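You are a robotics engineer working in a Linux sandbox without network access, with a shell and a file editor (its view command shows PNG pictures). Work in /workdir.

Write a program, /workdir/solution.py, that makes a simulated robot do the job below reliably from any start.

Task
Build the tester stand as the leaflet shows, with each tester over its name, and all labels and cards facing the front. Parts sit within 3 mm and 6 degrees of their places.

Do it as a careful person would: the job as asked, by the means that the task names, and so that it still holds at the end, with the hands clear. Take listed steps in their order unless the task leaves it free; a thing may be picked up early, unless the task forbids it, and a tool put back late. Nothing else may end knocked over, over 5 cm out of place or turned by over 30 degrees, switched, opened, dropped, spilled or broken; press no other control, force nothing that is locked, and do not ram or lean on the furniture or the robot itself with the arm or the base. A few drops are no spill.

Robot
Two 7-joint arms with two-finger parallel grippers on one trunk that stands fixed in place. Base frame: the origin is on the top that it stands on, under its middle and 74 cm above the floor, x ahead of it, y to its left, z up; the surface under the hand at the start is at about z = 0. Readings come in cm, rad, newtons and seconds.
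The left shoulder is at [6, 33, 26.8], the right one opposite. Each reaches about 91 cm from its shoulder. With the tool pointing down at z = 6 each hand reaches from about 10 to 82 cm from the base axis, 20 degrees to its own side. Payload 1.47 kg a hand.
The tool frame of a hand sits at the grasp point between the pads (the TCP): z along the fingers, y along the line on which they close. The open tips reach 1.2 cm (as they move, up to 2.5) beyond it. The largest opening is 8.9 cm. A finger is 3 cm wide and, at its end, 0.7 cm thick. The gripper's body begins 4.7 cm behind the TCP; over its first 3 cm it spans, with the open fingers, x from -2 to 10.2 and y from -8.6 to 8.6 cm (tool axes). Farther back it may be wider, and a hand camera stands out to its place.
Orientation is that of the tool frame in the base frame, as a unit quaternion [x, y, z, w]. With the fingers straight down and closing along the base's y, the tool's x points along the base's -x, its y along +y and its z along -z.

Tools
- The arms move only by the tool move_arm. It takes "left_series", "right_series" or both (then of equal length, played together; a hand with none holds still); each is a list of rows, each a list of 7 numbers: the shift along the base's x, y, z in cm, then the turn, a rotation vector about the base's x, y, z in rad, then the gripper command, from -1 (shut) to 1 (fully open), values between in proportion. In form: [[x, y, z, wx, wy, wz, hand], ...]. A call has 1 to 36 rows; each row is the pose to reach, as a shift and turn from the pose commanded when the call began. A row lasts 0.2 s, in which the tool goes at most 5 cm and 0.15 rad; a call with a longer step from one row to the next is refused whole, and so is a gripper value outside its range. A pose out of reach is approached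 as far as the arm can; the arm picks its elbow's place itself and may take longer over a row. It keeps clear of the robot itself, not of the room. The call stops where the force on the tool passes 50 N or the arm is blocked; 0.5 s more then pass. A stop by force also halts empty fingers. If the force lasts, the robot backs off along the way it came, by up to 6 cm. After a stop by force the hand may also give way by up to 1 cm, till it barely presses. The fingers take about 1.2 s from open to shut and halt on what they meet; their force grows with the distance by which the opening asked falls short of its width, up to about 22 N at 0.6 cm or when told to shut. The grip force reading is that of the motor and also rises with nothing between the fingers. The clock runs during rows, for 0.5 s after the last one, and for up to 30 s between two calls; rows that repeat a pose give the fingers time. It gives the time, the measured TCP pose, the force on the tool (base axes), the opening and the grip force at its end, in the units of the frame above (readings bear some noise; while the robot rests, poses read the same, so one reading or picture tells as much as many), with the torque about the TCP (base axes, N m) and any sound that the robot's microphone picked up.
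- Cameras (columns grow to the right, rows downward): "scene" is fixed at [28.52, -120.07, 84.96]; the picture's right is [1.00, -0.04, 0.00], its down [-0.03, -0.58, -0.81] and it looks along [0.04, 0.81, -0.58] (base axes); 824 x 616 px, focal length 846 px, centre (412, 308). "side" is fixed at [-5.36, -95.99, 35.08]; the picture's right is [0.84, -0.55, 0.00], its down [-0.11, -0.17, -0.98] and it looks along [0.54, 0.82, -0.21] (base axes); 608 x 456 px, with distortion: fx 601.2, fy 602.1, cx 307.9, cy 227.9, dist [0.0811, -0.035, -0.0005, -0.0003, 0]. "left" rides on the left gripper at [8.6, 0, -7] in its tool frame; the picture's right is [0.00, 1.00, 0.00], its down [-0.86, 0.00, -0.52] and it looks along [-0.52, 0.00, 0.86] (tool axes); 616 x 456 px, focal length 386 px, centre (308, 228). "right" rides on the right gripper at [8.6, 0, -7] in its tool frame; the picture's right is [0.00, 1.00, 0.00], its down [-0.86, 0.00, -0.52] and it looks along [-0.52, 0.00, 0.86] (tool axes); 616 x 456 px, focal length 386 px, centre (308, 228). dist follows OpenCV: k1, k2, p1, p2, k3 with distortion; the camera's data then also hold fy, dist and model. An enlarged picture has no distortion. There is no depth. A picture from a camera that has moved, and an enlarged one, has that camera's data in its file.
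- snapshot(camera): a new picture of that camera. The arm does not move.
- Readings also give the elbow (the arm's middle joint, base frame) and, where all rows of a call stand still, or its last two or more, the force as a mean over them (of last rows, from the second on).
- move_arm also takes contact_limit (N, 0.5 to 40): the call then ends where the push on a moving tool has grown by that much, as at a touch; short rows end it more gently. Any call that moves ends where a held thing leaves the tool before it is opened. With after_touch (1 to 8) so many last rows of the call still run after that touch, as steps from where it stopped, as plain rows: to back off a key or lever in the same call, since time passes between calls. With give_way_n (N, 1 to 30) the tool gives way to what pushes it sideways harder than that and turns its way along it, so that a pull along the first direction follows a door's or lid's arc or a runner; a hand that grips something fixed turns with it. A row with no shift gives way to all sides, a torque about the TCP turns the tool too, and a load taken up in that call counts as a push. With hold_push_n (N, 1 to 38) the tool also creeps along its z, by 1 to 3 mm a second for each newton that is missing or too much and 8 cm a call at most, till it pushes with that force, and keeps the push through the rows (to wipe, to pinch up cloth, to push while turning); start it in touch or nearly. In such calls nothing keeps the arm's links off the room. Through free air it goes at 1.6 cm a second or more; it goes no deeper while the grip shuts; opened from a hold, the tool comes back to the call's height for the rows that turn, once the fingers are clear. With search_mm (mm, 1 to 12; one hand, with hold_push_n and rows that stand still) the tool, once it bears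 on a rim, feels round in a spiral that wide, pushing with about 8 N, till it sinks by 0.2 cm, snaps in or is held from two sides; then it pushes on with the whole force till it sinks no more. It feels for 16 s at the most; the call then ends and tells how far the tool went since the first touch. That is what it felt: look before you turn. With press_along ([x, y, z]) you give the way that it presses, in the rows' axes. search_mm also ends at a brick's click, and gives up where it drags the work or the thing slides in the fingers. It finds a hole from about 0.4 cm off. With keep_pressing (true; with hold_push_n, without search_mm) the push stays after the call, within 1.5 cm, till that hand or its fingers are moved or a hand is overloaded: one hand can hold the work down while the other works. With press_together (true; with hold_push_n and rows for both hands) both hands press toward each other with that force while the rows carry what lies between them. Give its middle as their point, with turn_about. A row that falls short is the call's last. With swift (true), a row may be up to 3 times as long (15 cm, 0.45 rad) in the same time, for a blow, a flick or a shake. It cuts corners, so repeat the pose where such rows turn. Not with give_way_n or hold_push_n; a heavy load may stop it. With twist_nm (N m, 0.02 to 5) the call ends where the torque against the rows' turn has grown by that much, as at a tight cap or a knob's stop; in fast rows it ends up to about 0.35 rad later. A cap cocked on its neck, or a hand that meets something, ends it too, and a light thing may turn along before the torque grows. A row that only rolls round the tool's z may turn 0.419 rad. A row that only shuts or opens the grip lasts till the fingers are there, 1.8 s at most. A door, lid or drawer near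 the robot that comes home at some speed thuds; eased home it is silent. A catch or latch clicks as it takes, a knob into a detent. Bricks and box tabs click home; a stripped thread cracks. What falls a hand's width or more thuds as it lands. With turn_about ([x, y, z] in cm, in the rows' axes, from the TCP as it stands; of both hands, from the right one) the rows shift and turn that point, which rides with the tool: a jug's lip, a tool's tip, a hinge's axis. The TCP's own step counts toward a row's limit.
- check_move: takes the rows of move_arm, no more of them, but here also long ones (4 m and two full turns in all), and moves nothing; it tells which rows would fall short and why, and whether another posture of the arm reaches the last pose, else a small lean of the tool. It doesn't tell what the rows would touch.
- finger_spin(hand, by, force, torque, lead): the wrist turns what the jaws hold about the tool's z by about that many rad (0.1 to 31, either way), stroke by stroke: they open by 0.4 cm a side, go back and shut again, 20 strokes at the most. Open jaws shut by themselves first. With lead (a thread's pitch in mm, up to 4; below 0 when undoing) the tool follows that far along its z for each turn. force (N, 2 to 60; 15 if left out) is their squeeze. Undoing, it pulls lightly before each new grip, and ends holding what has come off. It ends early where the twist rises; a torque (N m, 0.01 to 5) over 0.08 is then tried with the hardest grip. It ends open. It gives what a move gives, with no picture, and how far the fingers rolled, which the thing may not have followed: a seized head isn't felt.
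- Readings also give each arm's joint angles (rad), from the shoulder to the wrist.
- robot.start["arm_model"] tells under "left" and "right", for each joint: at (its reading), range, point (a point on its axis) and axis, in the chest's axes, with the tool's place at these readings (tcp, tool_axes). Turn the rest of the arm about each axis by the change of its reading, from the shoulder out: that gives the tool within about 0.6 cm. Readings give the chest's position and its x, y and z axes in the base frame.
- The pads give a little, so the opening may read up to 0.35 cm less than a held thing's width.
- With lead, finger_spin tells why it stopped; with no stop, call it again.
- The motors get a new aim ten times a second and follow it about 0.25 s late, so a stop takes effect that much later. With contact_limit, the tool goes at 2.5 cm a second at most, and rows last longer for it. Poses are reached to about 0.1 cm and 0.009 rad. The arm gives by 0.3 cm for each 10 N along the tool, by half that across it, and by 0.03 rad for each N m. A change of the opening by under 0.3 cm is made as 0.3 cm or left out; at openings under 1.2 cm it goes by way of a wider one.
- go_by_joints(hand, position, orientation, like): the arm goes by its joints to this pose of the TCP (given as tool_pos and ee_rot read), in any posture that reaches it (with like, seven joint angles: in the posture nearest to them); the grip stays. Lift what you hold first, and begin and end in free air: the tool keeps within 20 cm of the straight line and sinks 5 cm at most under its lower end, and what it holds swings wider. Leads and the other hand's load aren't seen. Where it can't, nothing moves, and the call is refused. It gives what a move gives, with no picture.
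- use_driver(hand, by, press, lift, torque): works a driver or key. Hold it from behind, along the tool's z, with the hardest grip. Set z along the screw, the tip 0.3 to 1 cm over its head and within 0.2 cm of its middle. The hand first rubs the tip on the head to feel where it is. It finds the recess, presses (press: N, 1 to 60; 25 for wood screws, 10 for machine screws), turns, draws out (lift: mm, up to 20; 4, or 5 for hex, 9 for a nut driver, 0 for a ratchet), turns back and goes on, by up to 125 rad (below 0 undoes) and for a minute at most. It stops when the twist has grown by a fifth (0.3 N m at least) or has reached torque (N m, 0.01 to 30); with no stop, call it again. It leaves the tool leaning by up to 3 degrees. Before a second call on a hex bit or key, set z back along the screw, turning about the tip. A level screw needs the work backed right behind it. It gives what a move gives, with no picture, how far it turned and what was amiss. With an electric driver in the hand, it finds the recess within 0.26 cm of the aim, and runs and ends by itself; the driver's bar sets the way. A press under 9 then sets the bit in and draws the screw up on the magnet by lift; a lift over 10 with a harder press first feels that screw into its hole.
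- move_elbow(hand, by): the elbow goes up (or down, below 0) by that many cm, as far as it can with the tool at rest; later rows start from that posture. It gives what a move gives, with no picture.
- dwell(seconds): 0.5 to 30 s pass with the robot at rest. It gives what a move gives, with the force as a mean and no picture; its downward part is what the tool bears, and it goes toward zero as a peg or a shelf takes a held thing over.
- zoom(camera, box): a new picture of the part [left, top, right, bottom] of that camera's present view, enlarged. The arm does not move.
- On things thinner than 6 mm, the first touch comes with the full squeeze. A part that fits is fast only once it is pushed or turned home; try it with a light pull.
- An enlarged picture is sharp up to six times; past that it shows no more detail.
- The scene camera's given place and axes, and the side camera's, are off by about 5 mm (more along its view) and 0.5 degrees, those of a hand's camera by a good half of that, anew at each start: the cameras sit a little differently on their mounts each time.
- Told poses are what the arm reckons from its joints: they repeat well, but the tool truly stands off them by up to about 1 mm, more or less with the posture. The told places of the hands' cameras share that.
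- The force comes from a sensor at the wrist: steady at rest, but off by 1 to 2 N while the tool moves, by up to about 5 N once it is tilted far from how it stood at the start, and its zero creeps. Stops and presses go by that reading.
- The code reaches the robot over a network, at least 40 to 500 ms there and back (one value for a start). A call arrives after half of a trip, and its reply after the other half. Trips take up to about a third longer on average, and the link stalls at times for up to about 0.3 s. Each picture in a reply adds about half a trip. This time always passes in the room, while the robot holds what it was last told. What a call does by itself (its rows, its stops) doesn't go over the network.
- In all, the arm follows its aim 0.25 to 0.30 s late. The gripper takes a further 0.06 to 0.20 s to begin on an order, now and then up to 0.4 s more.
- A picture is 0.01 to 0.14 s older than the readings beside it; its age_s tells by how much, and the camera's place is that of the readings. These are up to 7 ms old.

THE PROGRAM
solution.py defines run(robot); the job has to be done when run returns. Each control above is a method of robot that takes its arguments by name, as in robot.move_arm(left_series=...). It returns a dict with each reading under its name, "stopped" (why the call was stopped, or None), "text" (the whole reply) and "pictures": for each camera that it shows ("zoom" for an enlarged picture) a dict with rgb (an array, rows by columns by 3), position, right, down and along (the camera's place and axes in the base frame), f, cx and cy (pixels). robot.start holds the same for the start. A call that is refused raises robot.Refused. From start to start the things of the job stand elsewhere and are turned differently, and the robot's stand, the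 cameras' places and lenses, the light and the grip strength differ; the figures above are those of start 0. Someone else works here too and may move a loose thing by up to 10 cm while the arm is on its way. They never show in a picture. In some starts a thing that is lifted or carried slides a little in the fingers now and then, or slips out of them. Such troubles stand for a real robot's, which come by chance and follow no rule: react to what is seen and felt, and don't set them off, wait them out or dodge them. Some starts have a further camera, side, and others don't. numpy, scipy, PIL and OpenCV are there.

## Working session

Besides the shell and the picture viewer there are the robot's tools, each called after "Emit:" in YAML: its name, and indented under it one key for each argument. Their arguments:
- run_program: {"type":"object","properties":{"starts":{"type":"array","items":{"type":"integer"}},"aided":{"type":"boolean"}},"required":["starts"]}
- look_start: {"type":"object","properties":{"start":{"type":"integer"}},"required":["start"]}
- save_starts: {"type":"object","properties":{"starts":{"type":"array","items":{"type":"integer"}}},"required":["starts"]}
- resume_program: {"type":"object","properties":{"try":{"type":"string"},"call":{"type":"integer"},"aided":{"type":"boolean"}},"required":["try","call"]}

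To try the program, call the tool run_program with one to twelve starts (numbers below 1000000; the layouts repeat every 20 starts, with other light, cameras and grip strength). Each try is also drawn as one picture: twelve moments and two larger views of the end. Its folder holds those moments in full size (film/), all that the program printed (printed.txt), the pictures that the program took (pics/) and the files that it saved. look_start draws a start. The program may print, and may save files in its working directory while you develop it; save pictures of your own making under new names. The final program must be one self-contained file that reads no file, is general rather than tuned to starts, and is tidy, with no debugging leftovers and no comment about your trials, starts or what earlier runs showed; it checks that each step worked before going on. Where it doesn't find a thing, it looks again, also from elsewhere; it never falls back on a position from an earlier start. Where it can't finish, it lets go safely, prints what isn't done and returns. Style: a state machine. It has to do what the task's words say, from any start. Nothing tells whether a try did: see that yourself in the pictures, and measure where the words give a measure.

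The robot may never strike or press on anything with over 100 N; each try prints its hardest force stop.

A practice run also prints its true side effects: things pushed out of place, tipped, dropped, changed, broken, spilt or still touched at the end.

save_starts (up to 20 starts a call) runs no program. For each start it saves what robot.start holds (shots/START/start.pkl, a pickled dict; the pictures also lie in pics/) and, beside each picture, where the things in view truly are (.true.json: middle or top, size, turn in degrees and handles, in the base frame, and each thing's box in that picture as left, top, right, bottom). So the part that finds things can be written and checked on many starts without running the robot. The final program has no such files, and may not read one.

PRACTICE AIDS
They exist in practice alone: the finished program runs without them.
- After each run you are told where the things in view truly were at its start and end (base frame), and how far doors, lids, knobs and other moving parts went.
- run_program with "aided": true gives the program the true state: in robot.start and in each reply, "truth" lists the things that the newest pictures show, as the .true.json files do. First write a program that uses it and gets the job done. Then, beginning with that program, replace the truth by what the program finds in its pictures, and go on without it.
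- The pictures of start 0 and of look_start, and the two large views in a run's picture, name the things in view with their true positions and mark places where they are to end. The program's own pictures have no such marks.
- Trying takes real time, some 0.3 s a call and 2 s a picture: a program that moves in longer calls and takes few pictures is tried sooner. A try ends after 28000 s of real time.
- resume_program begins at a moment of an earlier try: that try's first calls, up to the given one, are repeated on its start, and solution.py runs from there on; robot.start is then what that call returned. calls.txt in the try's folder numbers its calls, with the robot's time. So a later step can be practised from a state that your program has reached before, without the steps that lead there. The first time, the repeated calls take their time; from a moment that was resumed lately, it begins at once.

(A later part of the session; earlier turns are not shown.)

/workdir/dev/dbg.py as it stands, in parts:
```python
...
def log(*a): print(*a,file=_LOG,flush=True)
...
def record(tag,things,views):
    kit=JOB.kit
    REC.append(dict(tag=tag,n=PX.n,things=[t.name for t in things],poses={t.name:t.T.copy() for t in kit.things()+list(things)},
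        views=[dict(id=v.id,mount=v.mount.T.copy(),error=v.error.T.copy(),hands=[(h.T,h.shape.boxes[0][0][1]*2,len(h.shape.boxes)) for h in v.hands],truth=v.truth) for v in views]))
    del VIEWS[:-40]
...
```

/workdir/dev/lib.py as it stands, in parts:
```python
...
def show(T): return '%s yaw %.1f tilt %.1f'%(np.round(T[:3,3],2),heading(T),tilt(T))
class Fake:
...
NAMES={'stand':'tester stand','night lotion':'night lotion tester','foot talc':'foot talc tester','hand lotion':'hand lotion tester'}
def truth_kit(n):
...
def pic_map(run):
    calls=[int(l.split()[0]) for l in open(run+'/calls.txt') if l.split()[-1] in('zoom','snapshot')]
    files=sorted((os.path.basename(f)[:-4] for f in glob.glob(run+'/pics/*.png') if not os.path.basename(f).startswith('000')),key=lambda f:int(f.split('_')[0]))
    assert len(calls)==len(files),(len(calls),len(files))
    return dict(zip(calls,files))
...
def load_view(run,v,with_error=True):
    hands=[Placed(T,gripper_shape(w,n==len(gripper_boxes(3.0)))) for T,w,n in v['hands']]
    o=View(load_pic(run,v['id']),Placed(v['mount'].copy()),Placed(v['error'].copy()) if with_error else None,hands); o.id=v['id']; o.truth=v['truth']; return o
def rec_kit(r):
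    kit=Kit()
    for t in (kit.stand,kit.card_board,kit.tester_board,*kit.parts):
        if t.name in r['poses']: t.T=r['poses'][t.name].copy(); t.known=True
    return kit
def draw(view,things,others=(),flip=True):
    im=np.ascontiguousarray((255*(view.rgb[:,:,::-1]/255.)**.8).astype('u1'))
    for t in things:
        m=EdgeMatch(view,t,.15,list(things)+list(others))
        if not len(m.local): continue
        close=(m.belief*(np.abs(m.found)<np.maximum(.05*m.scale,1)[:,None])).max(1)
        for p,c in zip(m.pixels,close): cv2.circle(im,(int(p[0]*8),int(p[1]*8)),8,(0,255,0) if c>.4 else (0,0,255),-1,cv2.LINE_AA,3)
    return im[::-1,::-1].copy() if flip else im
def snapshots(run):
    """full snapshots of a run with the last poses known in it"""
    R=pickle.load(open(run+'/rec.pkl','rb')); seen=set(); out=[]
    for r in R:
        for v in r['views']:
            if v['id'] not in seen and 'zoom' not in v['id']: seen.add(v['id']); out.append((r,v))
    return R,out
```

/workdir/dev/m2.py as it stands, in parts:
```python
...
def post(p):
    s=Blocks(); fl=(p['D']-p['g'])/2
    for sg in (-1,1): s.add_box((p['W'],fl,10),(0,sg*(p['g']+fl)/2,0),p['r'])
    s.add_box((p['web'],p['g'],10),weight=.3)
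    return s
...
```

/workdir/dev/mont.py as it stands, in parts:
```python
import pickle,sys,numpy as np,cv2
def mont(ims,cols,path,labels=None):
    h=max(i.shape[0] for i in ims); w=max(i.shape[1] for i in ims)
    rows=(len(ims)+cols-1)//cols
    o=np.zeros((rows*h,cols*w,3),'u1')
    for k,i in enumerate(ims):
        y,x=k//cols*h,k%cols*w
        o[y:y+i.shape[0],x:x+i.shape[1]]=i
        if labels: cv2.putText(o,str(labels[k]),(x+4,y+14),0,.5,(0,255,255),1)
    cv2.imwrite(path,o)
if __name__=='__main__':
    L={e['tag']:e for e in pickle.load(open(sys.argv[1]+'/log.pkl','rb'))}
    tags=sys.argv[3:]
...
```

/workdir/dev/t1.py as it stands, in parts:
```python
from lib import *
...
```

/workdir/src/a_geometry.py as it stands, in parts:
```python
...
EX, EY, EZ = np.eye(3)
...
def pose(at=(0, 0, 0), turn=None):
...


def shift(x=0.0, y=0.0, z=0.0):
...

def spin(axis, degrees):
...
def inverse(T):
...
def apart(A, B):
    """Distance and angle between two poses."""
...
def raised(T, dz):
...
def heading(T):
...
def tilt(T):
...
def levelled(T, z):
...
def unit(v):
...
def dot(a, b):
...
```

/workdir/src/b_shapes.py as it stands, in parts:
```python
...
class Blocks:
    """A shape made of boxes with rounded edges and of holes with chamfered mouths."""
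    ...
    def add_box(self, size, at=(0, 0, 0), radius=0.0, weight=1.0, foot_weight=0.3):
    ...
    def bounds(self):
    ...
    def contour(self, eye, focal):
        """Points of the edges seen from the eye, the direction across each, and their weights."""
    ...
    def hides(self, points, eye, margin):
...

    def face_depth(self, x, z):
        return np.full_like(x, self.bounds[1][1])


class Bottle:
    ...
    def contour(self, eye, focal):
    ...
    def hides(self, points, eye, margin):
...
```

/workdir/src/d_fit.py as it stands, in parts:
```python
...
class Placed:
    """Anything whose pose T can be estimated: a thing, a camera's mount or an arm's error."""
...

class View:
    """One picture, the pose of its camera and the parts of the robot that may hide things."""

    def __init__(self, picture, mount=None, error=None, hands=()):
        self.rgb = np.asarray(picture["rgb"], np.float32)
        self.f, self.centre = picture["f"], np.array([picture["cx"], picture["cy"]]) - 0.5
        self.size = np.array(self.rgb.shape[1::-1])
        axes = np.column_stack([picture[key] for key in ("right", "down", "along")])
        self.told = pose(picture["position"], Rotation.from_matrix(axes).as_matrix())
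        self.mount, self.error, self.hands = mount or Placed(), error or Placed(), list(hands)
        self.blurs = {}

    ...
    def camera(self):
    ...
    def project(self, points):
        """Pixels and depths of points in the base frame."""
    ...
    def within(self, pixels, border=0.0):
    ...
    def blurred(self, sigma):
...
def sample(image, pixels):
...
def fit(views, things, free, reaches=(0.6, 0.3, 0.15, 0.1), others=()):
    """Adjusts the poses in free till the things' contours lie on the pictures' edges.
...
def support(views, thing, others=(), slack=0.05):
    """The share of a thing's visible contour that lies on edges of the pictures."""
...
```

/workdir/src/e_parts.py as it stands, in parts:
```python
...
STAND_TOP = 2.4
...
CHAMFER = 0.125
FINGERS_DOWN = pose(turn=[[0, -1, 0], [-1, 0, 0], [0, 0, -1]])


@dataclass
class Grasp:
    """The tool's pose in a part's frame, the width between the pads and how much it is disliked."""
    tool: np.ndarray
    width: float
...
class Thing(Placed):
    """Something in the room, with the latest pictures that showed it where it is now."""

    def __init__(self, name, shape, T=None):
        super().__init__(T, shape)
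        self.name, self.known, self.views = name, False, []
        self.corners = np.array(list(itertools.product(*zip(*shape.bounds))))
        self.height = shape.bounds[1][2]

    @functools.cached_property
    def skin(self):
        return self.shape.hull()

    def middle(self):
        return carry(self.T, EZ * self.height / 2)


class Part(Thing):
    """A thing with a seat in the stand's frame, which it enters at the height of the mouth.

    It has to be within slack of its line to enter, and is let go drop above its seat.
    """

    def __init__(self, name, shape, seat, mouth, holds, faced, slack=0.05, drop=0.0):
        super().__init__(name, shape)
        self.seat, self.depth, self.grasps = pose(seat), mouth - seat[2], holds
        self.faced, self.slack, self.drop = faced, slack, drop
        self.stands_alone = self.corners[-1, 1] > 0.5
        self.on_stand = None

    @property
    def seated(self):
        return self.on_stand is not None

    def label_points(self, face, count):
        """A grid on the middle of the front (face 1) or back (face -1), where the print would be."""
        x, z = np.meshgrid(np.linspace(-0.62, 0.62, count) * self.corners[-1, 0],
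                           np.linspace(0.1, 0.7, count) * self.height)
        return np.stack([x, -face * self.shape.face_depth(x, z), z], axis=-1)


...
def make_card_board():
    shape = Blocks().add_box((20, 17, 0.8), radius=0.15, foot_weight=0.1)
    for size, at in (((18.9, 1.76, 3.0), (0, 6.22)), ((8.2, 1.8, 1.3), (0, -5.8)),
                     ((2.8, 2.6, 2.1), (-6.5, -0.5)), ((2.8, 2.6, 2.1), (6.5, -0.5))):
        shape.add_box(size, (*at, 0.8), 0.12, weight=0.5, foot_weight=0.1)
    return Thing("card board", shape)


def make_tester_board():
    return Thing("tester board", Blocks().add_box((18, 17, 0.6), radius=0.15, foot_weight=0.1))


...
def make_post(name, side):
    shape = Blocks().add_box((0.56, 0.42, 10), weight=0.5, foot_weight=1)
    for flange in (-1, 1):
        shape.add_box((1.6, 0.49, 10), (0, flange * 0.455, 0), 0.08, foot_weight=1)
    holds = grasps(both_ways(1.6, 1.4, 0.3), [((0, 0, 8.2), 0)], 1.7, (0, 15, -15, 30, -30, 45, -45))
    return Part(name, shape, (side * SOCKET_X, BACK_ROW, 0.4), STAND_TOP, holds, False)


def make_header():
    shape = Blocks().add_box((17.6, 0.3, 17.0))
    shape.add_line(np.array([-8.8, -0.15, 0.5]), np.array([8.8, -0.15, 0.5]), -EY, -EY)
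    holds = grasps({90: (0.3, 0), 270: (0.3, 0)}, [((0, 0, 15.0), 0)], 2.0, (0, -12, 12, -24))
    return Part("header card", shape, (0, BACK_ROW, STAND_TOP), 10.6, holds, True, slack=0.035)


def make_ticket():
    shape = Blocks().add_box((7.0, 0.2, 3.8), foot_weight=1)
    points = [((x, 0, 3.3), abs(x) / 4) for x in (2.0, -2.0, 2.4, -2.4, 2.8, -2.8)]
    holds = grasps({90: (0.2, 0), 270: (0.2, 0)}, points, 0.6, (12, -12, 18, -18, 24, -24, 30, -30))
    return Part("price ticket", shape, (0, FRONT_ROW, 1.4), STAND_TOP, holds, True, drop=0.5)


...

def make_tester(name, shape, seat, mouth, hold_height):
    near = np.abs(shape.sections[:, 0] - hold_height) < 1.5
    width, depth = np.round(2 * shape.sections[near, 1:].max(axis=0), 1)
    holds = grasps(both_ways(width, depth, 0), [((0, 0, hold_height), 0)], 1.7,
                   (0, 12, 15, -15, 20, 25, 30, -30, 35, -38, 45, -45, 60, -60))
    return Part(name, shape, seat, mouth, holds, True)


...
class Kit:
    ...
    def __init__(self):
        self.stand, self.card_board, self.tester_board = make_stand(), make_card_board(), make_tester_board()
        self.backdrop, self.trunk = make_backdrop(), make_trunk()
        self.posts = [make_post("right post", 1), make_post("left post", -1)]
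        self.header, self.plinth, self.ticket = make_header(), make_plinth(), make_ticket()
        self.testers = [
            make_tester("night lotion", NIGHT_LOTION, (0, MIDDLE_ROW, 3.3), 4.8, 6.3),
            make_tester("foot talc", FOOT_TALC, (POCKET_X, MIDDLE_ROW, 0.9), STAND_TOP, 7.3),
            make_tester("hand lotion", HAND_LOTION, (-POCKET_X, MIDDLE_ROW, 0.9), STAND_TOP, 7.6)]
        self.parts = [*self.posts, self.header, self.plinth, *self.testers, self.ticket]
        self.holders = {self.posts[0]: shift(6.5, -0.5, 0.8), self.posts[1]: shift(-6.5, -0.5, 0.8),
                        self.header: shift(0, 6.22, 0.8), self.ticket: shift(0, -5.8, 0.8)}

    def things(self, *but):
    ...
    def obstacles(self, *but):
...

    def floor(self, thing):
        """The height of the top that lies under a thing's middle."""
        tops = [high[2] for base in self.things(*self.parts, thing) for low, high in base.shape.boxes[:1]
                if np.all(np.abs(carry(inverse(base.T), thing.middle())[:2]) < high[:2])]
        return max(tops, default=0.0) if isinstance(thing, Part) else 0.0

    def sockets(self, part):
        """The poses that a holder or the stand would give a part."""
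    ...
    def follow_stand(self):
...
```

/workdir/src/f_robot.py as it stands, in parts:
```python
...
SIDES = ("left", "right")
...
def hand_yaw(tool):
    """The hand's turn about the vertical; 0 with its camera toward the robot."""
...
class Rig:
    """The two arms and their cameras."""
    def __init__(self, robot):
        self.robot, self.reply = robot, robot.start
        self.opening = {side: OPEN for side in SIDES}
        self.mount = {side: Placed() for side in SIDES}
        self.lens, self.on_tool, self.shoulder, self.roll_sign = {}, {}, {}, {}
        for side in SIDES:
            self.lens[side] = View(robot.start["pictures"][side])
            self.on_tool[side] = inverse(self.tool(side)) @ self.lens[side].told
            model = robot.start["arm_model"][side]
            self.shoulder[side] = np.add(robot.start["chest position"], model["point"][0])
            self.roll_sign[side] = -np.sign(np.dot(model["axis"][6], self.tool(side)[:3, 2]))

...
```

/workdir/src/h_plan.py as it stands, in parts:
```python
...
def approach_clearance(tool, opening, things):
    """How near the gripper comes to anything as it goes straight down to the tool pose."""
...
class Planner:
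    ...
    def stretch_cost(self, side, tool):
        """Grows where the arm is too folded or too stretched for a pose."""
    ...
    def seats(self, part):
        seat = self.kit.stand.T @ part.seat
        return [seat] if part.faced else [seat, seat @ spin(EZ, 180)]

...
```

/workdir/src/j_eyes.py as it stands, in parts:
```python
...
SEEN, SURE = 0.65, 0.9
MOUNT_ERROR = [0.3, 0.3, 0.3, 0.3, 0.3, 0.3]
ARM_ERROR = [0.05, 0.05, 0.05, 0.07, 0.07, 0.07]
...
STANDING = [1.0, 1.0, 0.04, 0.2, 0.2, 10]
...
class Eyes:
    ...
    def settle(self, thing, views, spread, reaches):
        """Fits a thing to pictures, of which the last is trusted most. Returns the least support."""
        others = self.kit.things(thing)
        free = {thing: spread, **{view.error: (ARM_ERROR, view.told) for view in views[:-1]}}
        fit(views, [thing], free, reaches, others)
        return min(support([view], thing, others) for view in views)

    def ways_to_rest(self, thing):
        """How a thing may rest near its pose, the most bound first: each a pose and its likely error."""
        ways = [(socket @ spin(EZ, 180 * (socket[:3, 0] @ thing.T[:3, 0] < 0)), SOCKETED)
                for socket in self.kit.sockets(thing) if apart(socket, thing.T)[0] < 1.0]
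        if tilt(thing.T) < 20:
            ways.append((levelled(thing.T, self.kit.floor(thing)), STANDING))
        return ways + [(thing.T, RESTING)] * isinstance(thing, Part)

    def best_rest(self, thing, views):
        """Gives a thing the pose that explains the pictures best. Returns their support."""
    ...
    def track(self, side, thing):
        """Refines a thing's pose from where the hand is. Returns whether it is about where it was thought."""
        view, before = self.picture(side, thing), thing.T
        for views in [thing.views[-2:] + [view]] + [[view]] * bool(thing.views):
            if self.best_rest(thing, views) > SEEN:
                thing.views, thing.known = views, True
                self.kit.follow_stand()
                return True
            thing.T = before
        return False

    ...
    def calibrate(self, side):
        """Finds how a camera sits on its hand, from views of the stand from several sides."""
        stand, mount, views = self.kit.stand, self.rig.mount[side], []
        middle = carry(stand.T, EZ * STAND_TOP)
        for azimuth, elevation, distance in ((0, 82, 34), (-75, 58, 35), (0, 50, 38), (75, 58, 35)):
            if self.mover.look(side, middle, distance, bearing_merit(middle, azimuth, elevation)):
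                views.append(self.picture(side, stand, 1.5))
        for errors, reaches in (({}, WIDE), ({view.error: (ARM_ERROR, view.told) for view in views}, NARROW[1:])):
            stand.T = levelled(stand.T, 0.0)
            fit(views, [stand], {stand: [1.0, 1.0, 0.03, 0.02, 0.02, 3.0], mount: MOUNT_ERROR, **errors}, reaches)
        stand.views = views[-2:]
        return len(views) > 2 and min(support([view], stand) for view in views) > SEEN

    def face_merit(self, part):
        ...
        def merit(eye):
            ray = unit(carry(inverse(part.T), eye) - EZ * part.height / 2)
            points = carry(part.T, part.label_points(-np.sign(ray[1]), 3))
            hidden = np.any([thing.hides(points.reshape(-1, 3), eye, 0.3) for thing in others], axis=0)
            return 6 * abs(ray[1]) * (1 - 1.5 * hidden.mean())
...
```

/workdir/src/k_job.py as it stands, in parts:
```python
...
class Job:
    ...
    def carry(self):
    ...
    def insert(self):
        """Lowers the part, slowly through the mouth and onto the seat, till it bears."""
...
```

```bash
cd /workdir && python3 - <<'EOF'
import re
def sub(path,a,b,cnt=1):
    s=open(path).read(); assert a in s,(path,a); open(path,'w').write(s.replace(a,b) if cnt==0 else s.replace(a,b,cnt))
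B='src/b_shapes.py'
sub(B,'''    def face_depth(self, x, z):
        return np.full_like''','''    def surface(self, eye):
        """Points that lie well within the shape's outline."""
        low, high = self.boxes[0]
        return low + (high - low) * np.array(list(itertools.product((0.12, 0.37, 0.63, 0.88), (0.15, 0.85), (0.55, 0.85))))

    def face_depth(self, x, z):
        return np.full_like''')
sub(B,'''    def face_depth(self, x, z):
        a, b''','''    def surface(self, eye):
        points, normals = (v[4::6, ::5].reshape(-1, 3) for v in (self.skin, self.normals))
        points = points[dot(normals, unit(eye - points)) > 0.35]
        return points[~self.hides(points, eye, -0.05)]

    def face_depth(self, x, z):
        a, b''')
D='src/d_fit.py'
sub(D,'''class View:
''','''class Mount(Placed):
    """How a camera truly sits on its hand and, once it is calibrated, how it renders white."""

    def __init__(self):
        super().__init__()
        self.white = None


class View:
''')
sub(D,"mount or Placed(), error","mount or Mount(), error")
sub('src/f_robot.py',"self.mount = {side: Placed() for","self.mount = {side: Mount() for")
E='src/e_parts.py'
sub(E,'''FINGERS_DOWN = pose(turn=[[0, -1, 0], [-1, 0, 0], [0, 0, -1]])
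''','''FINGERS_DOWN = pose(turn=[[0, -1, 0], [-1, 0, 0], [0, 0, -1]])

# Colours as shares of the stand's white.
SLATE, GOLD, YELLOW, PLUM = (0.32, 0.38, 0.44), (0.76, 0.61, 0.27), (0.75, 0.64, 0.17), (0.23, 0.11, 0.17)
WINE, BROWN, SKY, WHITE = (0.29, 0.13, 0.16), (0.5, 0.35, 0.24), (0.31, 0.4, 0.48), (0.72, 0.73, 0.74)
ORANGE, GREEN, PAPER = (0.53, 0.29, 0.17), (0.27, 0.37, 0.34), (0.64, 0.61, 0.55)
''')
sub(E,'''    """Something in the room, with the latest pictures that showed it where it is now."""

    def __init__(self, name, shape, T=None):
        super().__init__(T, shape)
        self.name, self.known, self.views = name, False, []
''','''    """Something in the room, with the latest pictures that showed it where it is now.

    colours maps each colour that it has to the range of heights at which it shows.
    """

    def __init__(self, name, shape, T=None, colours=()):
        super().__init__(T, shape)
        self.name, self.known, self.views = name, False, []
        self.colours = colours if isinstance(colours, dict) else dict.fromkeys(colours, (-np.inf, np.inf))
''')
sub(E,'''    It has to be within slack of its line to enter, and is let go drop above its seat.
    """

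    def __init__(self, name, shape, seat, mouth, holds, faced, slack=0.05, drop=0.0):
        super().__init__(name, shape)
        self.seat, self.depth, self.grasps = pose(seat), mouth - seat[2], holds
        self.faced, self.slack, self.drop = faced, slack, drop
''','''    label gives the half width and the range of heights of the writing on its front, if it has one.
    It is let go drop above its seat.
    """

    def __init__(self, name, shape, seat, mouth, holds, colours=(), label=None, drop=0.0):
        super().__init__(name, shape, colours=colours)
        self.seat, self.depth, self.grasps = pose(seat), mouth - seat[2], holds
        self.label, self.drop = label, drop
''')
sub(E,'''        """A grid on the middle of the front (face 1) or back (face -1), where the print would be."""
        x, z = np.meshgrid(np.linspace(-0.62, 0.62, count) * self.corners[-1, 0],
                           np.linspace(0.1, 0.7, count) * self.height)
''','''        """A grid on the front (face 1) or back (face -1), where the writing would be."""
        half_width, low, high = self.label
        x, z = np.meshgrid(np.linspace(-half_width, half_width, count), np.linspace(low, high, count))
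''')
sub(E,'''        shape.add_box(size, (*at, 0.8), 0.12, weight=0.5, foot_weight=0.1)
    return Thing("card board", shape)''','''        shape.add_box(size, (*at, 0.8), 0.12, weight=0.1 if size[0] > 10 else 0.3, foot_weight=0.1)
    return Thing("card board", shape, colours=[SLATE])''')
sub(E,'''    return Thing("tester board", Blocks().add_box((18, 17, 0.6), radius=0.15, foot_weight=0.1))''','''    return Thing("tester board", Blocks().add_box((18, 17, 0.6), radius=0.15, foot_weight=0.1), colours=[SLATE])''')
sub(E,"STAND_TOP, holds, False)\n\n\ndef make_header","STAND_TOP, holds)\n\n\ndef make_header")
sub(E,"10.6, holds, True, slack=0.035)","10.6, holds, [PLUM, PAPER], (6.0, 12.4, 16.2))")
sub(E,"STAND_TOP, holds, True, drop=0.5)","STAND_TOP, holds, [YELLOW, PAPER], (2.6, 1.9, 3.4), 0.5)")
sub(E,"STAND_TOP, holds, False)","STAND_TOP, holds, [GOLD])")
sub(E,"def make_tester(name, shape, seat, mouth, hold_height):","def make_tester(name, shape, body, cap, seat, mouth, hold_height):")
sub(E,"    return Part(name, shape, seat, mouth, holds, True)","""    colours = {body: (0, shape.cap_from), cap: (shape.cap_from, np.inf)}
    return Part(name, shape, seat, mouth, holds, colours, (1.0, 0.3 * shape.bounds[1][2], 0.58 * shape.bounds[1][2]))""")
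sub(E,'NIGHT_LOTION, (0','NIGHT_LOTION, WINE, BROWN, (0'); sub(E,'FOOT_TALC, (P','FOOT_TALC, SKY, WHITE, (P'); sub(E,'HAND_LOTION, (-P','HAND_LOTION, ORANGE, GREEN, (-P')
sub(E,'''    def floor(self, thing):
        """The height of the top that lies under a thing's middle."""
        tops = [high[2] for base in self.things(*self.parts, thing) for low, high in base.shape.boxes[:1]
                if np.all(np.abs(carry(inverse(base.T), thing.middle())[:2]) < high[:2])]
        return max(tops, default=0.0) if isinstance(thing, Part) else 0.0
''','''    def floor(self, thing, places):
        """The heights of the tops that a thing would rest on with its middle over the places."""
        heights = np.zeros(np.shape(places)[:-1])
        for base in self.things(*self.parts) if isinstance(thing, Part) else ():
            top = base.shape.boxes[0][1]
            heights = np.where(np.all(np.abs(carry(inverse(base.T), places)[..., :2]) < top[:2], axis=-1), top[2], heights)
        return heights
''')
for f in ('src/h_plan.py','src/k_job.py'): sub(f,'part.faced','part.label',0)
J='src/j_eyes.py'
sub(J,"MOUNT_ERROR = [0.3, 0.3, 0.3,","MOUNT_ERROR = [0.3, 0.3, 0.6,")
sub(J,'''        free = {thing: spread, **{view.error: (ARM_ERROR, view.told) for view in views[:-1]}}
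        fit(''','''        free = {thing: spread, **{view.error: (ARM_ERROR, view.told) for view in views[:-1]}}
        free.update({view.error: (MOUNT_ERROR, view.told) for view in views if view.mount.white is None})
        for view in views:
            view.error.T = np.eye(4)
        fit(''')
sub(J,'''        if tilt(thing.T) < 20:
            ways.append((levelled(thing.T, self.kit.floor(thing)), STANDING))
''','''        if tilt(thing.T) < 20:
            ways.append((levelled(thing.T, self.kit.floor(thing, thing.middle())), STANDING))
''')
sub(J,"if self.best_rest(thing, views) > SEEN:","if self.best_rest(thing, views) > SEEN and has_colours(view, thing, self.kit.things(thing)):")
sub(J,'''        stand.views = views[-2:]
        return len(views) > 2 and min(support([view], stand) for view in views) > SEEN
''','''        if len(views) < 3 or min(support([view], stand) for view in views) < SEEN:
            return False
        plain = carry(stand.T, list(itertools.product((-7, -4, 4, 7), (-3, 3), [STAND_TOP])))
        mount.white = np.median(np.vstack([sample(view.rgb, view.project(plain)[0]) for view in views]), axis=0)
        stand.views = []
        return True
''')
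EOF
cat > src/g_find.py <<'EOF'


# ---------------------------------------------------------------- finding things

WORK_AREA = np.array([8.0, -60.0]), np.array([48.0, 60.0])
TILE, GRID = 10.0, 0.5
DIRECTIONS = 8
INKED, BLANK = 0.045, 0.025


def colour_match(rgb, colour):
    """How well shares of white match a colour, in light or shade."""
    level = np.maximum(rgb.max(axis=-1), 0.02)
    tint = np.linalg.norm(rgb / level[..., None] - np.divide(colour, max(colour)), axis=-1)
    return np.exp(-0.5 * ((tint / 0.14) ** 2 + (np.log(level / max(colour)) / 0.5) ** 2))


def likeness(view, thing, local, points):
    """How well the picture has a thing's colours at points, given in its frame and in the room."""
    rgb = sample(view.blurred(1.4), view.project(points)[0]) / view.mount.white
    return np.max([colour_match(rgb, colour) * ((local[:, 2] >= low) & (local[:, 2] < high))
                   for colour, (low, high) in thing.colours.items()], axis=0).mean(axis=-1)


def in_sight(view, points, others):
    seen = view.within(view.project(points)[0], 2)
    for other in [*view.hands, *others]:
        seen &= ~other.hides(points, view.camera[:3, 3], 0.05)
    return seen


def has_colours(view, thing, others):
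    if not thing.colours:
        return True
    local = thing.shape.surface(carry(inverse(thing.T), view.camera[:3, 3]))
    local = local[in_sight(view, carry(thing.T, local), [other for other in others if isinstance(other, Part)])]
    return len(local) < 3 or likeness(view, thing, local, carry(thing.T, local)) > 0.3


def edge_nearness(view):
    """For each direction, how near each pixel is to an edge across it, less so amid clutter."""
    image = 16 * np.sqrt(cv2.GaussianBlur(view.rgb, (0, 0), 1.0))
    slopes = np.stack([cv2.Sobel(image, cv2.CV_32F, 1, 0), cv2.Sobel(image, cv2.CV_32F, 0, 1)])
    strongest = np.linalg.norm(slopes, axis=0).argmax(axis=-1)
    dx, dy = np.take_along_axis(slopes, strongest[None, ..., None], -1)[..., 0]
    edges = cv2.Canny(dx.astype(np.int16), dy.astype(np.int16), 10, 22, L2gradient=True) > 0
    direction = np.arctan2(dy, dx) / np.pi * DIRECTIONS
    near = []
    for k in range(DIRECTIONS):
        across = np.abs((direction - k + DIRECTIONS / 2) % DIRECTIONS - DIRECTIONS / 2) < 1
        distance = cv2.distanceTransform(np.uint8(~(edges & across)), cv2.DIST_L2, 3)
        near.append(np.exp(-0.5 * (np.minimum(distance, 20) / 2.5) ** 2))
    return np.array(near) - 0.4 * np.mean(near, axis=0)


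def rate_places(view, nearness, thing, T, shifts):
    """How well the picture shows a thing at the pose T, shifted by each of the shifts."""
    eye, scores = carry(inverse(T), view.camera[:3, 3]), np.ones(len(shifts))
    if thing.colours:
        local = thing.shape.surface(eye)
        scores = np.minimum(1, 1.5 * likeness(view, thing, local, carry(T, local) + shifts[:, None]))
    likely = scores > 0.4
    if likely.any():
        local, across, weight = thing.shape.contour(eye, view.f)
        some = np.searchsorted(np.cumsum(weight), (np.arange(80) + 0.5) / 80 * weight.sum())
        normal = across[some] @ T[:3, :3].T @ view.camera[:3, :3]
        direction = np.round(np.arctan2(normal[:, 1], normal[:, 0]) / np.pi * DIRECTIONS).astype(int) % DIRECTIONS
        pixels = view.project(carry(T, local[some]) + shifts[likely, None])[0]
        column, row = np.moveaxis(np.clip(np.round(pixels), 0, view.size - 1).astype(int), -1, 0)
        scores[likely] *= (nearness[direction, row, column] * view.within(pixels)).mean(axis=-1)
    return scores * likely


def attitudes(thing, fallen):
    """The poses in which a thing may rest with its middle over the origin."""
    if not isinstance(thing, Part):
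        return [spin(EZ, yaw) for yaw in range(-132, -47, 3)]
    if not fallen:
        tips = [np.eye(4)] * int(thing.stands_alone)
    else:
        tips = [spin(EX, 90)] + [spin(EY, 90)] * int(thing.stands_alone and isinstance(thing.shape, Blocks))
    poses = []
    for tip in tips:
        corners = carry(tip, thing.corners)
        rest = pose(-np.array([*corners.mean(axis=0)[:2], corners[:, 2].min()])) @ tip
        step = min(15.0, np.degrees(0.7 / np.linalg.norm(carry(rest, thing.corners)[0, :2])))
        poses += [spin(EZ, yaw) @ rest for yaw in np.arange(0, 360 if fallen else 180, step)]
    return poses


def guesses(view, thing, kit, fallen=False):
    """The poses at which a picture seems to show a thing, the likeliest first."""
    nearness, rated = edge_nearness(view), []
    for T in kit.sockets(thing):
        rated.append((0.1 + rate_places(view, nearness, thing, T, np.zeros((1, 3)))[0], T))
    steps = np.arange(-TILE / 2, TILE / 2, GRID)
    tile = np.array(list(itertools.product(steps, steps, [0.0])))
    poses = attitudes(thing, fallen)
    for x, y in itertools.product(*(np.arange(low + TILE / 2, high, TILE) for low, high in zip(*WORK_AREA))):
        shifts = tile[view.within(view.project(tile + (x, y, 1))[0], 5)]
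        shifts[:, 2] = kit.floor(thing, shifts + (x, y, 0))
        for T in poses if len(shifts) else ():
            scores = rate_places(view, nearness, thing, shift(x, y) @ T, shifts)
            rated.append((scores.max(), pose(shifts[scores.argmax()] + (x, y, 0)) @ T))
    taken = [post.middle() for post in kit.posts if thing in kit.posts and post is not thing and post.known]
    for score, T in sorted(rated, key=lambda entry: -entry[0]):
        middle = carry(T, EZ * thing.height / 2)
        if score > 0.25 and all(np.linalg.norm(middle - place) > 1.5 for place in taken):
            taken.append(middle)
            yield T


def ink(view, part, others):
    """The contrast of fine detail on the face that a part turns to the camera; None if it is hidden."""
    eye = carry(inverse(part.T), view.camera[:3, 3])
    points = carry(part.T, part.label_points(-np.sign(eye[1]), 64))
    seen = in_sight(view, points.reshape(-1, 3), others).reshape(64, 64)
    seen = cv2.erode(np.uint8(seen), np.ones((9, 9), np.uint8)) > 0
    if seen.mean() < 0.4 or abs(unit(eye - EZ * part.height / 2)[1]) < 0.15:
        return None
    face = np.log(sample(view.blurred(0.7), view.project(points)[0]).mean(axis=-1) + 10)
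    detail = cv2.GaussianBlur(face, (0, 0), 1.2) - cv2.GaussianBlur(face, (0, 0), 1.2, sigmaY=5)
    return np.percentile(np.abs(detail[seen]), 80)


def shows_print(view, part, others):
    """Whether the face that a part turns to the camera bears its writing; None if that is unclear."""
    contrast = ink(view, part, others)
    return None if contrast is None or BLANK < contrast < INKED else bool(contrast >= INKED)
EOF
cat >> dev/lib.py <<'EOF'
def whites(run,R):
    kit=rec_kit(R[-1]); W={}
    for side,r in zip(SIDES,[r for r in R if r['tag']=='calibrate']):
        P=carry(kit.stand.T,[(x,y,2.4) for x in(-7,-4,4,7) for y in(-3,3)])
        W[side]=np.median(np.vstack([sample(w.rgb,w.project(P)[0]) for w in (load_view(run,v) for v in r['views'])]),0)
    return W
EOF
sed -i "s/o=View(load_pic(run,v\['id'\]),Placed(v\['mount'\].copy()),/m=Mount(); m.T=v['mount'].copy(); m.white=v.get('white'); o=View(load_pic(run,v['id']),m,/" dev/lib.py
sed -i "s/views=\[dict(id=v.id,mount=v.mount.T.copy(),/views=[dict(id=v.id,white=v.mount.white,mount=v.mount.T.copy(),/" dev/dbg.py
cat > dev/c4.py <<'EOF'
from lib import *
D=collections.defaultdict(list)
for run in sorted(glob.glob(sys.argv[1])):
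    R=pickle.load(open(run+'/rec.pkl','rb'))
    for r in R:
        if r['tag']!='label': continue
        kit=rec_kit(r); part=[p for p in kit.parts if p.name==r['things'][0]][0]; w=load_view(run,r['views'][0])
        t=w.truth[NAMES.get(part.name,part.name)][0]; a=np.radians(t['yaw']); eye=w.camera[:3,3]
        front=(eye[:2]-t['centre'][:2])@[np.sin(a),-np.cos(a)]>0
        v=ink(w,part,kit.things(part)); D[part.name,bool(front)].append(-1 if v is None else round(float(v),3))
for k in sorted(D): print(k,sorted(D[k]))
EOF
python3 dev/c4.py 'runs/011_*'
cat > dev/c5.py <<'EOF'
from lib import *
for run in sorted(glob.glob(sys.argv[1])):
    R,S=snapshots(run)
    if len([r for r in R if r['tag']=='calibrate'])<2: continue
    W=whites(run,R); end=rec_kit(R[-1]); o=[]
    for r,v in S:
        if r['tag']!='track': continue
    ids=[int(l.split()[0]) for l in open(run+'/calls.txt') if l.split()[-1]=='snapshot']
    for r in R:
        if r['tag']!='track' or r['n']-1 not in ids: continue
        z=r['views'][-1]; v=dict(z,id='%03d_x'%(r['n']-1)); w=load_view(run,v,False); side=pic_map(run)[r['n']-1].split('_')[1]; w.mount.white=W[side]
        kit=rec_kit(r); t=[t for t in kit.things() if t.name==r['things'][0]][0]; true=[e for e in end.things() if e.name==t.name][0]; t.known=False
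        t0=time.time(); G=list(itertools.islice(guesses(w,t,kit),4)); dt=time.time()-t0
        cands=end.posts if t in kit.posts else [true]
        errs=[min((round(apart(g,c.T)[0],1),round(abs((heading(g)-heading(c.T)+90)%180-90))) for c in cands) for g in G]
        rank=next((i for i,e in enumerate(errs) if e[0]<1),None)
        o.append('%s %s%s %.1fs'%(t.name[:6],'' if rank==0 else 'RANK %s '%rank,'%.1f/%d'%errs[rank] if rank is not None else errs,dt))
    print(run[-7:],' | '.join(o),flush=True)
EOF
python3 dev/c5.py 'runs/011_*'
```

```text
('foot talc', False) [0.004, 0.004, 0.005, 0.005, 0.006, 0.006, 0.008, 0.008, 0.01]
('foot talc', True) [0.069, 0.07, 0.07, 0.074, 0.077, 0.085, 0.092, 0.094, 0.113]
('hand lotion', False) [0.004, 0.004, 0.005, 0.005, 0.006, 0.006, 0.007, 0.009, 0.009]
('hand lotion', True) [0.067, 0.068, 0.069, 0.07, 0.071, 0.079, 0.081, 0.082, 0.092]
('header card', True) [0.16, 0.161, 0.163, 0.169, 0.171, 0.175, 0.177, 0.177, 0.186]
('night lotion', False) [0.005, 0.005, 0.006, 0.008, 0.008, 0.01, 0.012, 0.015, 0.018]
('night lotion', True) [0.222, 0.227, 0.229, 0.23, 0.234, 0.239, 0.239, 0.241, 0.269]
('price ticket', False) [-1, -1, -1, -1, -1, -1, -1, -1]
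('price ticket', True) [0.083]
_start1 stand 0.4/1 4.2s | card b 0.4/2 2.4s | right  0.0/1 1.4s | left p 0.0/0 1.5s | header 0.2/0 0.1s | price  0.1/0 0.1s | tester 0.5/0 1.7s | plinth 0.2/5 0.7s | night  0.3/15 2.2s | foot t 0.3/6 4.0s | hand l 0.2/1 2.6s
start10 stand 0.4/0 3.4s | card b 0.5/2 2.2s | right  0.1/1 1.2s | left p 0.0/0 1.2s | header 0.3/0 0.1s | price  0.0/0 0.1s | tester 0.1/0 1.7s | plinth 0.3/1 0.6s | night  0.2/14 1.8s | foot t 0.4/7 3.8s | hand l 0.4/0 2.4s
_start2 stand 0.1/1 3.4s | card b 0.5/0 2.2s | right  0.0/0 1.2s | left p 0.0/0 1.4s | header 0.2/0 0.1s | price  0.0/0 0.1s | tester 0.1/2 1.9s | plinth 0.2/4 0.5s | night  0.2/19 1.9s | foot t 0.4/19 3.7s | hand l 0.1/10 2.2s
_start4 stand 0.3/0 3.1s | card b 0.2/0 2.1s | right  0.0/0 1.2s | left p RANK 1 0.0/0 1.3s | header 0.3/0 0.1s | price  0.0/0 0.1s | tester 0.1/1 1.3s | plinth 0.3/3 0.6s | night  0.3/19 1.7s | foot t 0.1/4 3.2s | hand l 0.1/10 2.1s
_start5 stand 0.0/1 4.8s | card b 0.4/0 2.6s | card b 0.1/0 2.3s | card b 0.4/0 3.6s | card b 0.4/0 2.8s | right  0.0/1 1.4s | left p 0.0/1 1.7s | header 0.3/0 0.1s | price  0.0/0 0.2s | tester 0.2/1 2.1s | plinth 0.2/1 0.8s | night  0.2/12 2.2s | foot t 0.1/6 4.1s | hand l 0.3/10 2.4s
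_start6 stand 0.3/1 3.9s | card b RANK None [(np.float64(1.0), 0), (np.float64(1.4), 12)] 2.3s | card b 0.5/3 2.2s | card b 0.5/3 2.5s | right  RANK None [(np.float64(32.9), 75), (np.float64(30.9), 90), (np.float64(29.5), 90), (np.float64(17.2), 15)] 1.4s | left p RANK None [(np.float64(32.9), 90), (np.float64(28.5), 90), (np.float64(17.2), 15), (np.float64(30.5), 75)] 1.7s | header 0.3/0 0.1s | price  0.1/0 0.1s | tester 0.0/0 2.0s | plinth 0.2/5 0.7s | night  0.3/29 1.9s | foot t 0.2/14 3.8s | hand l 0.2/0 2.7s
_start7 stand 0.6/2 3.5s | card b 0.4/0 2.6s | card b 0.1/0 2.3s | right  0.0/0 1.3s | left p 0.1/1 1.4s | header 0.4/0 0.2s | price  0.0/0 0.1s | tester 0.3/2 2.2s | plinth 0.2/2 0.7s | night  0.3/14 3.1s | foot t 0.3/8 4.3s | hand l 0.1/6 2.1s
_start8 stand 0.8/2 4.0s | card b 0.4/2 2.4s | right  0.0/1 1.6s | left p 0.0/1 1.5s | header 0.2/0 0.1s | price  0.0/0 0.1s | tester 0.2/1 2.5s | plinth 0.2/0 0.7s | night  0.1/2 2.3s | foot t 0.2/14 3.7s | hand l 0.2/13 2.4s
_start9 stand 0.6/1 3.1s | card b 0.4/1 2.0s | right  0.0/0 1.4s | left p 0.0/0 1.5s | header 0.2/0 0.1s | price  0.0/0 0.1s | tester 0.1/2 1.9s | plinth 0.2/1 0.7s | night  0.2/16 2.2s | foot t 0.3/1 4.1s | hand l 0.4/2 2.9s
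```

```bash
cd /workdir && grep -E "post|card b" runs/011_start6/log.txt | cut -c1-150; python3 - <<'EOF'
import sys; sys.path.insert(0,'dev')
from lib import *
run='runs/011_start6'; R=pickle.load(open(run+'/rec.pkl','rb'))
r=[r for r in R if r['things']==['right post']][0]; z=r['views'][-1]
w=load_view(run,dict(z,id='%03d_x'%(r['n']-1)),False); kit=rec_kit(r); t=kit.posts[0]
n=edge_nearness(w); print([rate_places(w,n,t,T,np.zeros((1,3))) for T in kit.sockets(t)])
mont([draw(w,[t]),cv2.cvtColor((np.clip(n.max(0),0,1)*255).astype('u1'),cv2.COLOR_GRAY2BGR)[::-1,::-1]],2,'v/a.png')
EOF
```

```text
    #22 track card board left -> False [21.65 26.35  0.  ] y-88.0 t0.0 err [ 0.15 -0.15  0.  ] dyaw 2.0 sup [0.25]
    #26 track card board left -> False [21.65 26.35  0.  ] y-88.0 t0.0 err [ 0.15 -0.15  0.  ] dyaw 2.0 sup [0.28]
    #32 track card board left -> True [21.49 26.53 -0.08] y-90.1 t0.3 err [-0.01  0.01 -0.08] dyaw -0.1 sup [0.68]
    #34 track right post left -> True [21.   19.99  0.69] y-89.5 t0.5 err [ 0.   -0.05 -0.11] dyaw 0.5 sup [0.93]
    #36 track left post left -> True [21.01 33.06  0.76] y-89.1 t0.2 err [ 0.01  0.03 -0.04] dyaw 0.9 sup [0.92]
      #84 short right hand would fall short: row 2 (row 2: the arm would meet the robot's body; short by 13.5 cm and 0.244 rad; another posture of the
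[array([0.57]), array([0.57]), array([0.01]), array([0.27])]
```

View /workdir/v/a.png

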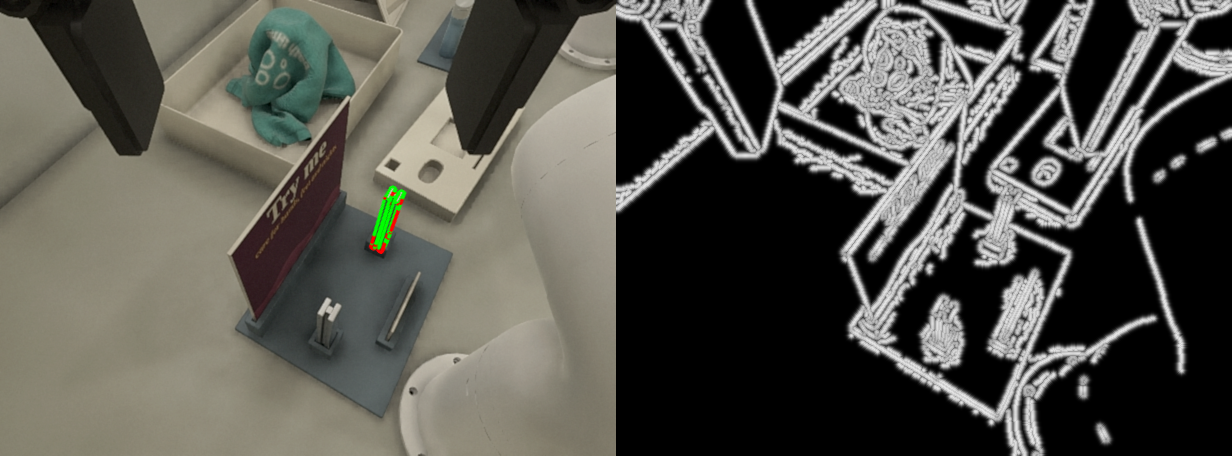

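```bash
cd /workdir && sed -i 's/rated.append((0.1 + rate_places/rated.append((0.25 + rate_places/' src/g_find.py && python3 dev/t1.py 5 6 && cat > dev/t4.py <<'EOF'
from lib import *
rig=Rig(Fake(0)); kit=truth_kit(int(sys.argv[1])); pl=Planner(rig,kit)
for part in kit.parts:
    if part.name==sys.argv[2]: break
    part.known=True; part.on_stand=part.seat; kit.follow_stand()
print(show(part.T))
for T,nm in ((part.T,'take'),(raised(kit.stand.T@part.seat,part.drop),'put')):
  for g in part.grasps:
    tool=T@g.tool; op=g.approach_opening if nm=='take' else g.release_opening
    c=approach_clearance(tool,op,kit.obstacles(part))
    if c>-.3:
        who=min((approach_clearance(tool,op,[t]),t.name) for t in kit.obstacles(part))[1]
        print(nm,g.width,g.tool[:3,3],'yaw %.0f lean %.0f'%(hand_yaw(tool),np.degrees(np.arcsin(-g.tool[2,0]))),'c %.2f'%c,who,[round(pl.stretch_cost(s,tool),1) for s in SIDES])
EOF
python3 dev/t4.py 6 plinth | head -70
```

```text
5 9s right p R0.9 0>1/-0 | left po L1.7 0>1/-0 | header  L0.2 -90>-89/-0 | plinth R1.0 -58>1/15 | night l R2.2 -3>-179/-15 | foot ta L1.3 5>1/45 | hand lo R3.3 5>0/-15 relay(13,13) | hand lo R1.1 0>1/35 | price t R3.1 -90>-89/-18
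6 8s right p R0.0 0>-7/-0 | left po R2.1 -180>-7/-0 | header  L0.4 90>83/-0 | plinth NONE | night l L0.9 0>-7/15 | foot ta L1.7 0>-7/30 | hand lo L3.9 -180>135/20 relay(17,-18) | hand lo R1.2 -45>-7/45 | price t R2.9 90>83/12
[ 19.9 -19.4   0.6] yaw -32.0 tilt 0.0
take 5.8 [0.   0.   3.49] yaw 58 lean -0 c 0.02 foot talc [np.float64(0.0), np.float64(2.1)]
take 5.8 [ 0.   -0.31  3.45] yaw 58 lean 15 c -0.23 hand lotion [np.float64(0.8), inf]
take 5.8 [ 0.   -0.45  3.4 ] yaw 58 lean 22 c 0.10 hand lotion [inf, inf]
take 5.8 [0.   0.   3.89] yaw 58 lean -0 c 0.12 foot talc [np.float64(0.0), np.float64(2.1)]
take 5.8 [ 0.   -0.31  3.85] yaw 58 lean 15 c -0.21 hand lotion [np.float64(0.8), inf]
take 5.8 [ 0.   -0.45  3.8 ] yaw 58 lean 22 c 0.10 hand lotion [inf, inf]
take 5.8 [ 0.   -0.6   3.73] yaw 58 lean 30 c -0.17 hand lotion [inf, inf]
take 5.8 [0.   0.   3.49] yaw -122 lean -0 c -0.28 foot talc [0.0, np.float64(1.7)]
take 5.8 [-0.   -0.31  3.45] yaw -122 lean -15 c 0.27 hand lotion [np.float64(0.2), inf]
take 5.8 [0.   0.   3.89] yaw -122 lean -0 c 0.12 foot talc [0.0, np.float64(1.7)]
take 5.8 [-0.   -0.31  3.85] yaw -122 lean -15 c 0.64 hand lotion [np.float64(0.2), inf]
take 4.4 [0.   0.   3.72] yaw 148 lean -0 c 0.29 hand lotion [0.0, np.float64(1.7)]
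take 4.4 [-0.37  0.    3.68] yaw 148 lean -15 c 1.35 tester board [0.0, np.float64(1.8)]
take 4.4 [-0.71  0.    3.53] yaw 148 lean -30 c 1.05 tester board [0.0, np.float64(1.4)]
take 4.4 [-1.01  0.    3.31] yaw 148 lean -45 c 0.83 tester board [0.0, np.float64(0.8)]
take 4.4 [0.   0.   4.12] yaw 148 lean -0 c 0.45 hand lotion [0.0, np.float64(1.7)]
take 4.4 [-0.37  0.    4.08] yaw 148 lean -15 c 1.72 hand lotion [0.0, np.float64(1.8)]
take 4.4 [-0.71  0.    3.93] yaw 148 lean -30 c 1.34 right post [0.0, np.float64(1.5)]
take 4.4 [-1.01  0.    3.71] yaw 148 lean -45 c 1.23 tester board [0.0, np.float64(0.8)]
take 4.4 [0.   0.   3.72] yaw -32 lean -0 c 0.29 hand lotion [0.0, np.float64(1.7)]
take 4.4 [-0.27  0.    3.7 ] yaw -32 lean 11 c 1.30 hand lotion [0.0, inf]
take 4.4 [-0.37  0.    3.68] yaw -32 lean 15 c 1.35 tester board [0.0, np.float64(1.8)]
take 4.4 [ 0.37 -0.    3.68] yaw -32 lean -15 c -0.07 foot talc [0.0, np.float64(1.2)]
take 4.4 [-0.53  0.    3.62] yaw -32 lean 22 c 1.20 tester board [0.0, np.float64(1.7)]
take 4.4 [-0.71  0.    3.53] yaw -32 lean 30 c 1.05 tester board [0.0, np.float64(1.4)]
take 4.4 [-1.01  0.    3.31] yaw -32 lean 45 c 0.83 tester board [0.0, np.float64(0.8)]
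take 4.4 [0.   0.   4.12] yaw -32 lean -0 c 0.45 hand lotion [0.0, np.float64(1.7)]
take 4.4 [-0.27  0.    4.1 ] yaw -32 lean 11 c 1.39 hand lotion [0.0, np.float64(1.8)]
take 4.4 [-0.37  0.    4.08] yaw -32 lean 15 c 1.72 hand lotion [0.0, np.float64(1.8)]
take 4.4 [ 0.37 -0.    4.08] yaw -32 lean -15 c 0.06 hand lotion [0.0, np.float64(1.2)]
take 4.4 [-0.53  0.    4.02] yaw -32 lean 22 c 1.45 right post [0.0, np.float64(1.7)]
take 4.4 [-0.71  0.    3.93] yaw -32 lean 30 c 1.34 right post [0.0, np.float64(1.5)]
take 4.4 [-1.01  0.    3.71] yaw -32 lean 45 c 1.23 tester board [0.0, np.float64(0.8)]
put 5.8 [0.   0.   3.49] yaw -7 lean -0 c -0.08 header card [0.0, 0.0]
put 5.8 [ 0.   -0.23  3.47] yaw -7 lean 11 c -0.03 trunk [0.0, 0.0]
put 5.8 [0.   0.31 3.45] yaw -7 lean -15 c -0.14 header card [0.0, 0.0]
put 5.8 [0.   0.6  3.33] yaw -7 lean -30 c -0.13 header card [0.0, 0.0]
put 5.8 [0.   0.84 3.14] yaw -7 lean -45 c -0.14 header card [0.0, 0.0]
put 5.8 [0.   0.   3.89] yaw -7 lean -0 c -0.08 header card [0.0, 0.0]
put 5.8 [ 0.   -0.23  3.87] yaw -7 lean 11 c 0.16 trunk [0.0, 0.0]
put 5.8 [0.   0.31 3.85] yaw -7 lean -15 c -0.14 header card [0.0, 0.0]
put 5.8 [0.   0.6  3.73] yaw -7 lean -30 c -0.13 header card [0.0, 0.0]
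put 5.8 [0.   0.84 3.54] yaw -7 lean -45 c -0.14 header card [0.0, 0.0]
put 5.8 [0.   0.   3.49] yaw 173 lean -0 c 0.10 header card [0.0, 0.0]
put 5.8 [0.   0.23 3.47] yaw 173 lean 11 c -0.14 header card [0.0, 0.0]
put 5.8 [0.   0.31 3.45] yaw 173 lean 15 c -0.15 header card [0.0, 0.0]
put 5.8 [-0.   -0.31  3.45] yaw 173 lean -15 c -0.11 header card [0.0, 0.0]
put 5.8 [0.   0.45 3.4 ] yaw 173 lean 22 c -0.14 header card [0.0, 0.0]
put 5.8 [-0.   -0.6   3.33] yaw 173 lean -30 c -0.15 header card [0.0, 0.0]
put 5.8 [0.   0.   3.89] yaw 173 lean -0 c 0.10 header card [0.0, 0.0]
put 5.8 [0.   0.23 3.87] yaw 173 lean 11 c -0.14 header card [0.0, 0.0]
put 5.8 [0.   0.31 3.85] yaw 173 lean 15 c -0.15 header card [0.0, 0.0]
put 5.8 [-0.   -0.31  3.85] yaw 173 lean -15 c -0.10 header card [0.0, 0.0]
put 5.8 [0.   0.45 3.8 ] yaw 173 lean 22 c -0.14 header card [0.0, 0.0]
put 5.8 [-0.   -0.6   3.73] yaw 173 lean -30 c -0.15 header card [0.0, 0.0]
put 4.4 [0.   0.   3.72] yaw 83 lean -0 c -0.15 header card [0.0, np.float64(0.4)]
put 4.4 [ 0.27 -0.    3.7 ] yaw 83 lean 11 c -0.15 header card [0.0, np.float64(0.4)]
put 4.4 [ 0.37 -0.    3.68] yaw 83 lean 15 c -0.15 header card [0.0, np.float64(0.4)]
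put 4.4 [-0.37  0.    3.68] yaw 83 lean -15 c -0.15 header card [0.0, np.float64(0.3)]
put 4.4 [ 0.53 -0.    3.62] yaw 83 lean 22 c -0.15 header card [0.0, np.float64(0.6)]
put 4.4 [ 0.71 -0.    3.53] yaw 83 lean 30 c -0.15 header card [0.0, np.float64(1.2)]
put 4.4 [-0.71  0.    3.53] yaw 83 lean -30 c -0.15 header card [np.float64(0.8), np.float64(0.3)]
put 4.4 [ 1.01 -0.    3.31] yaw 83 lean 45 c -0.17 right post [0.0, np.float64(1.9)]
put 4.4 [-1.01  0.    3.31] yaw 83 lean -45 c -0.19 left post [np.float64(1.4), np.float64(0.3)]
put 4.4 [0.   0.   4.12] yaw 83 lean -0 c -0.15 header card [0.0, np.float64(0.4)]
put 4.4 [ 0.27 -0.    4.1 ] yaw 83 lean 11 c -0.15 header card [0.0, np.float64(0.4)]
put 4.4 [ 0.37 -0.    4.08] yaw 83 lean 15 c -0.15 header card [0.0, np.float64(0.4)]
put 4.4 [-0.37  0.    4.08] yaw 83 lean -15 c -0.15 header card [0.0, np.float64(0.3)]
put 4.4 [ 0.53 -0.    4.02] yaw 83 lean 22 c -0.15 header card [0.0, np.float64(0.6)]
```

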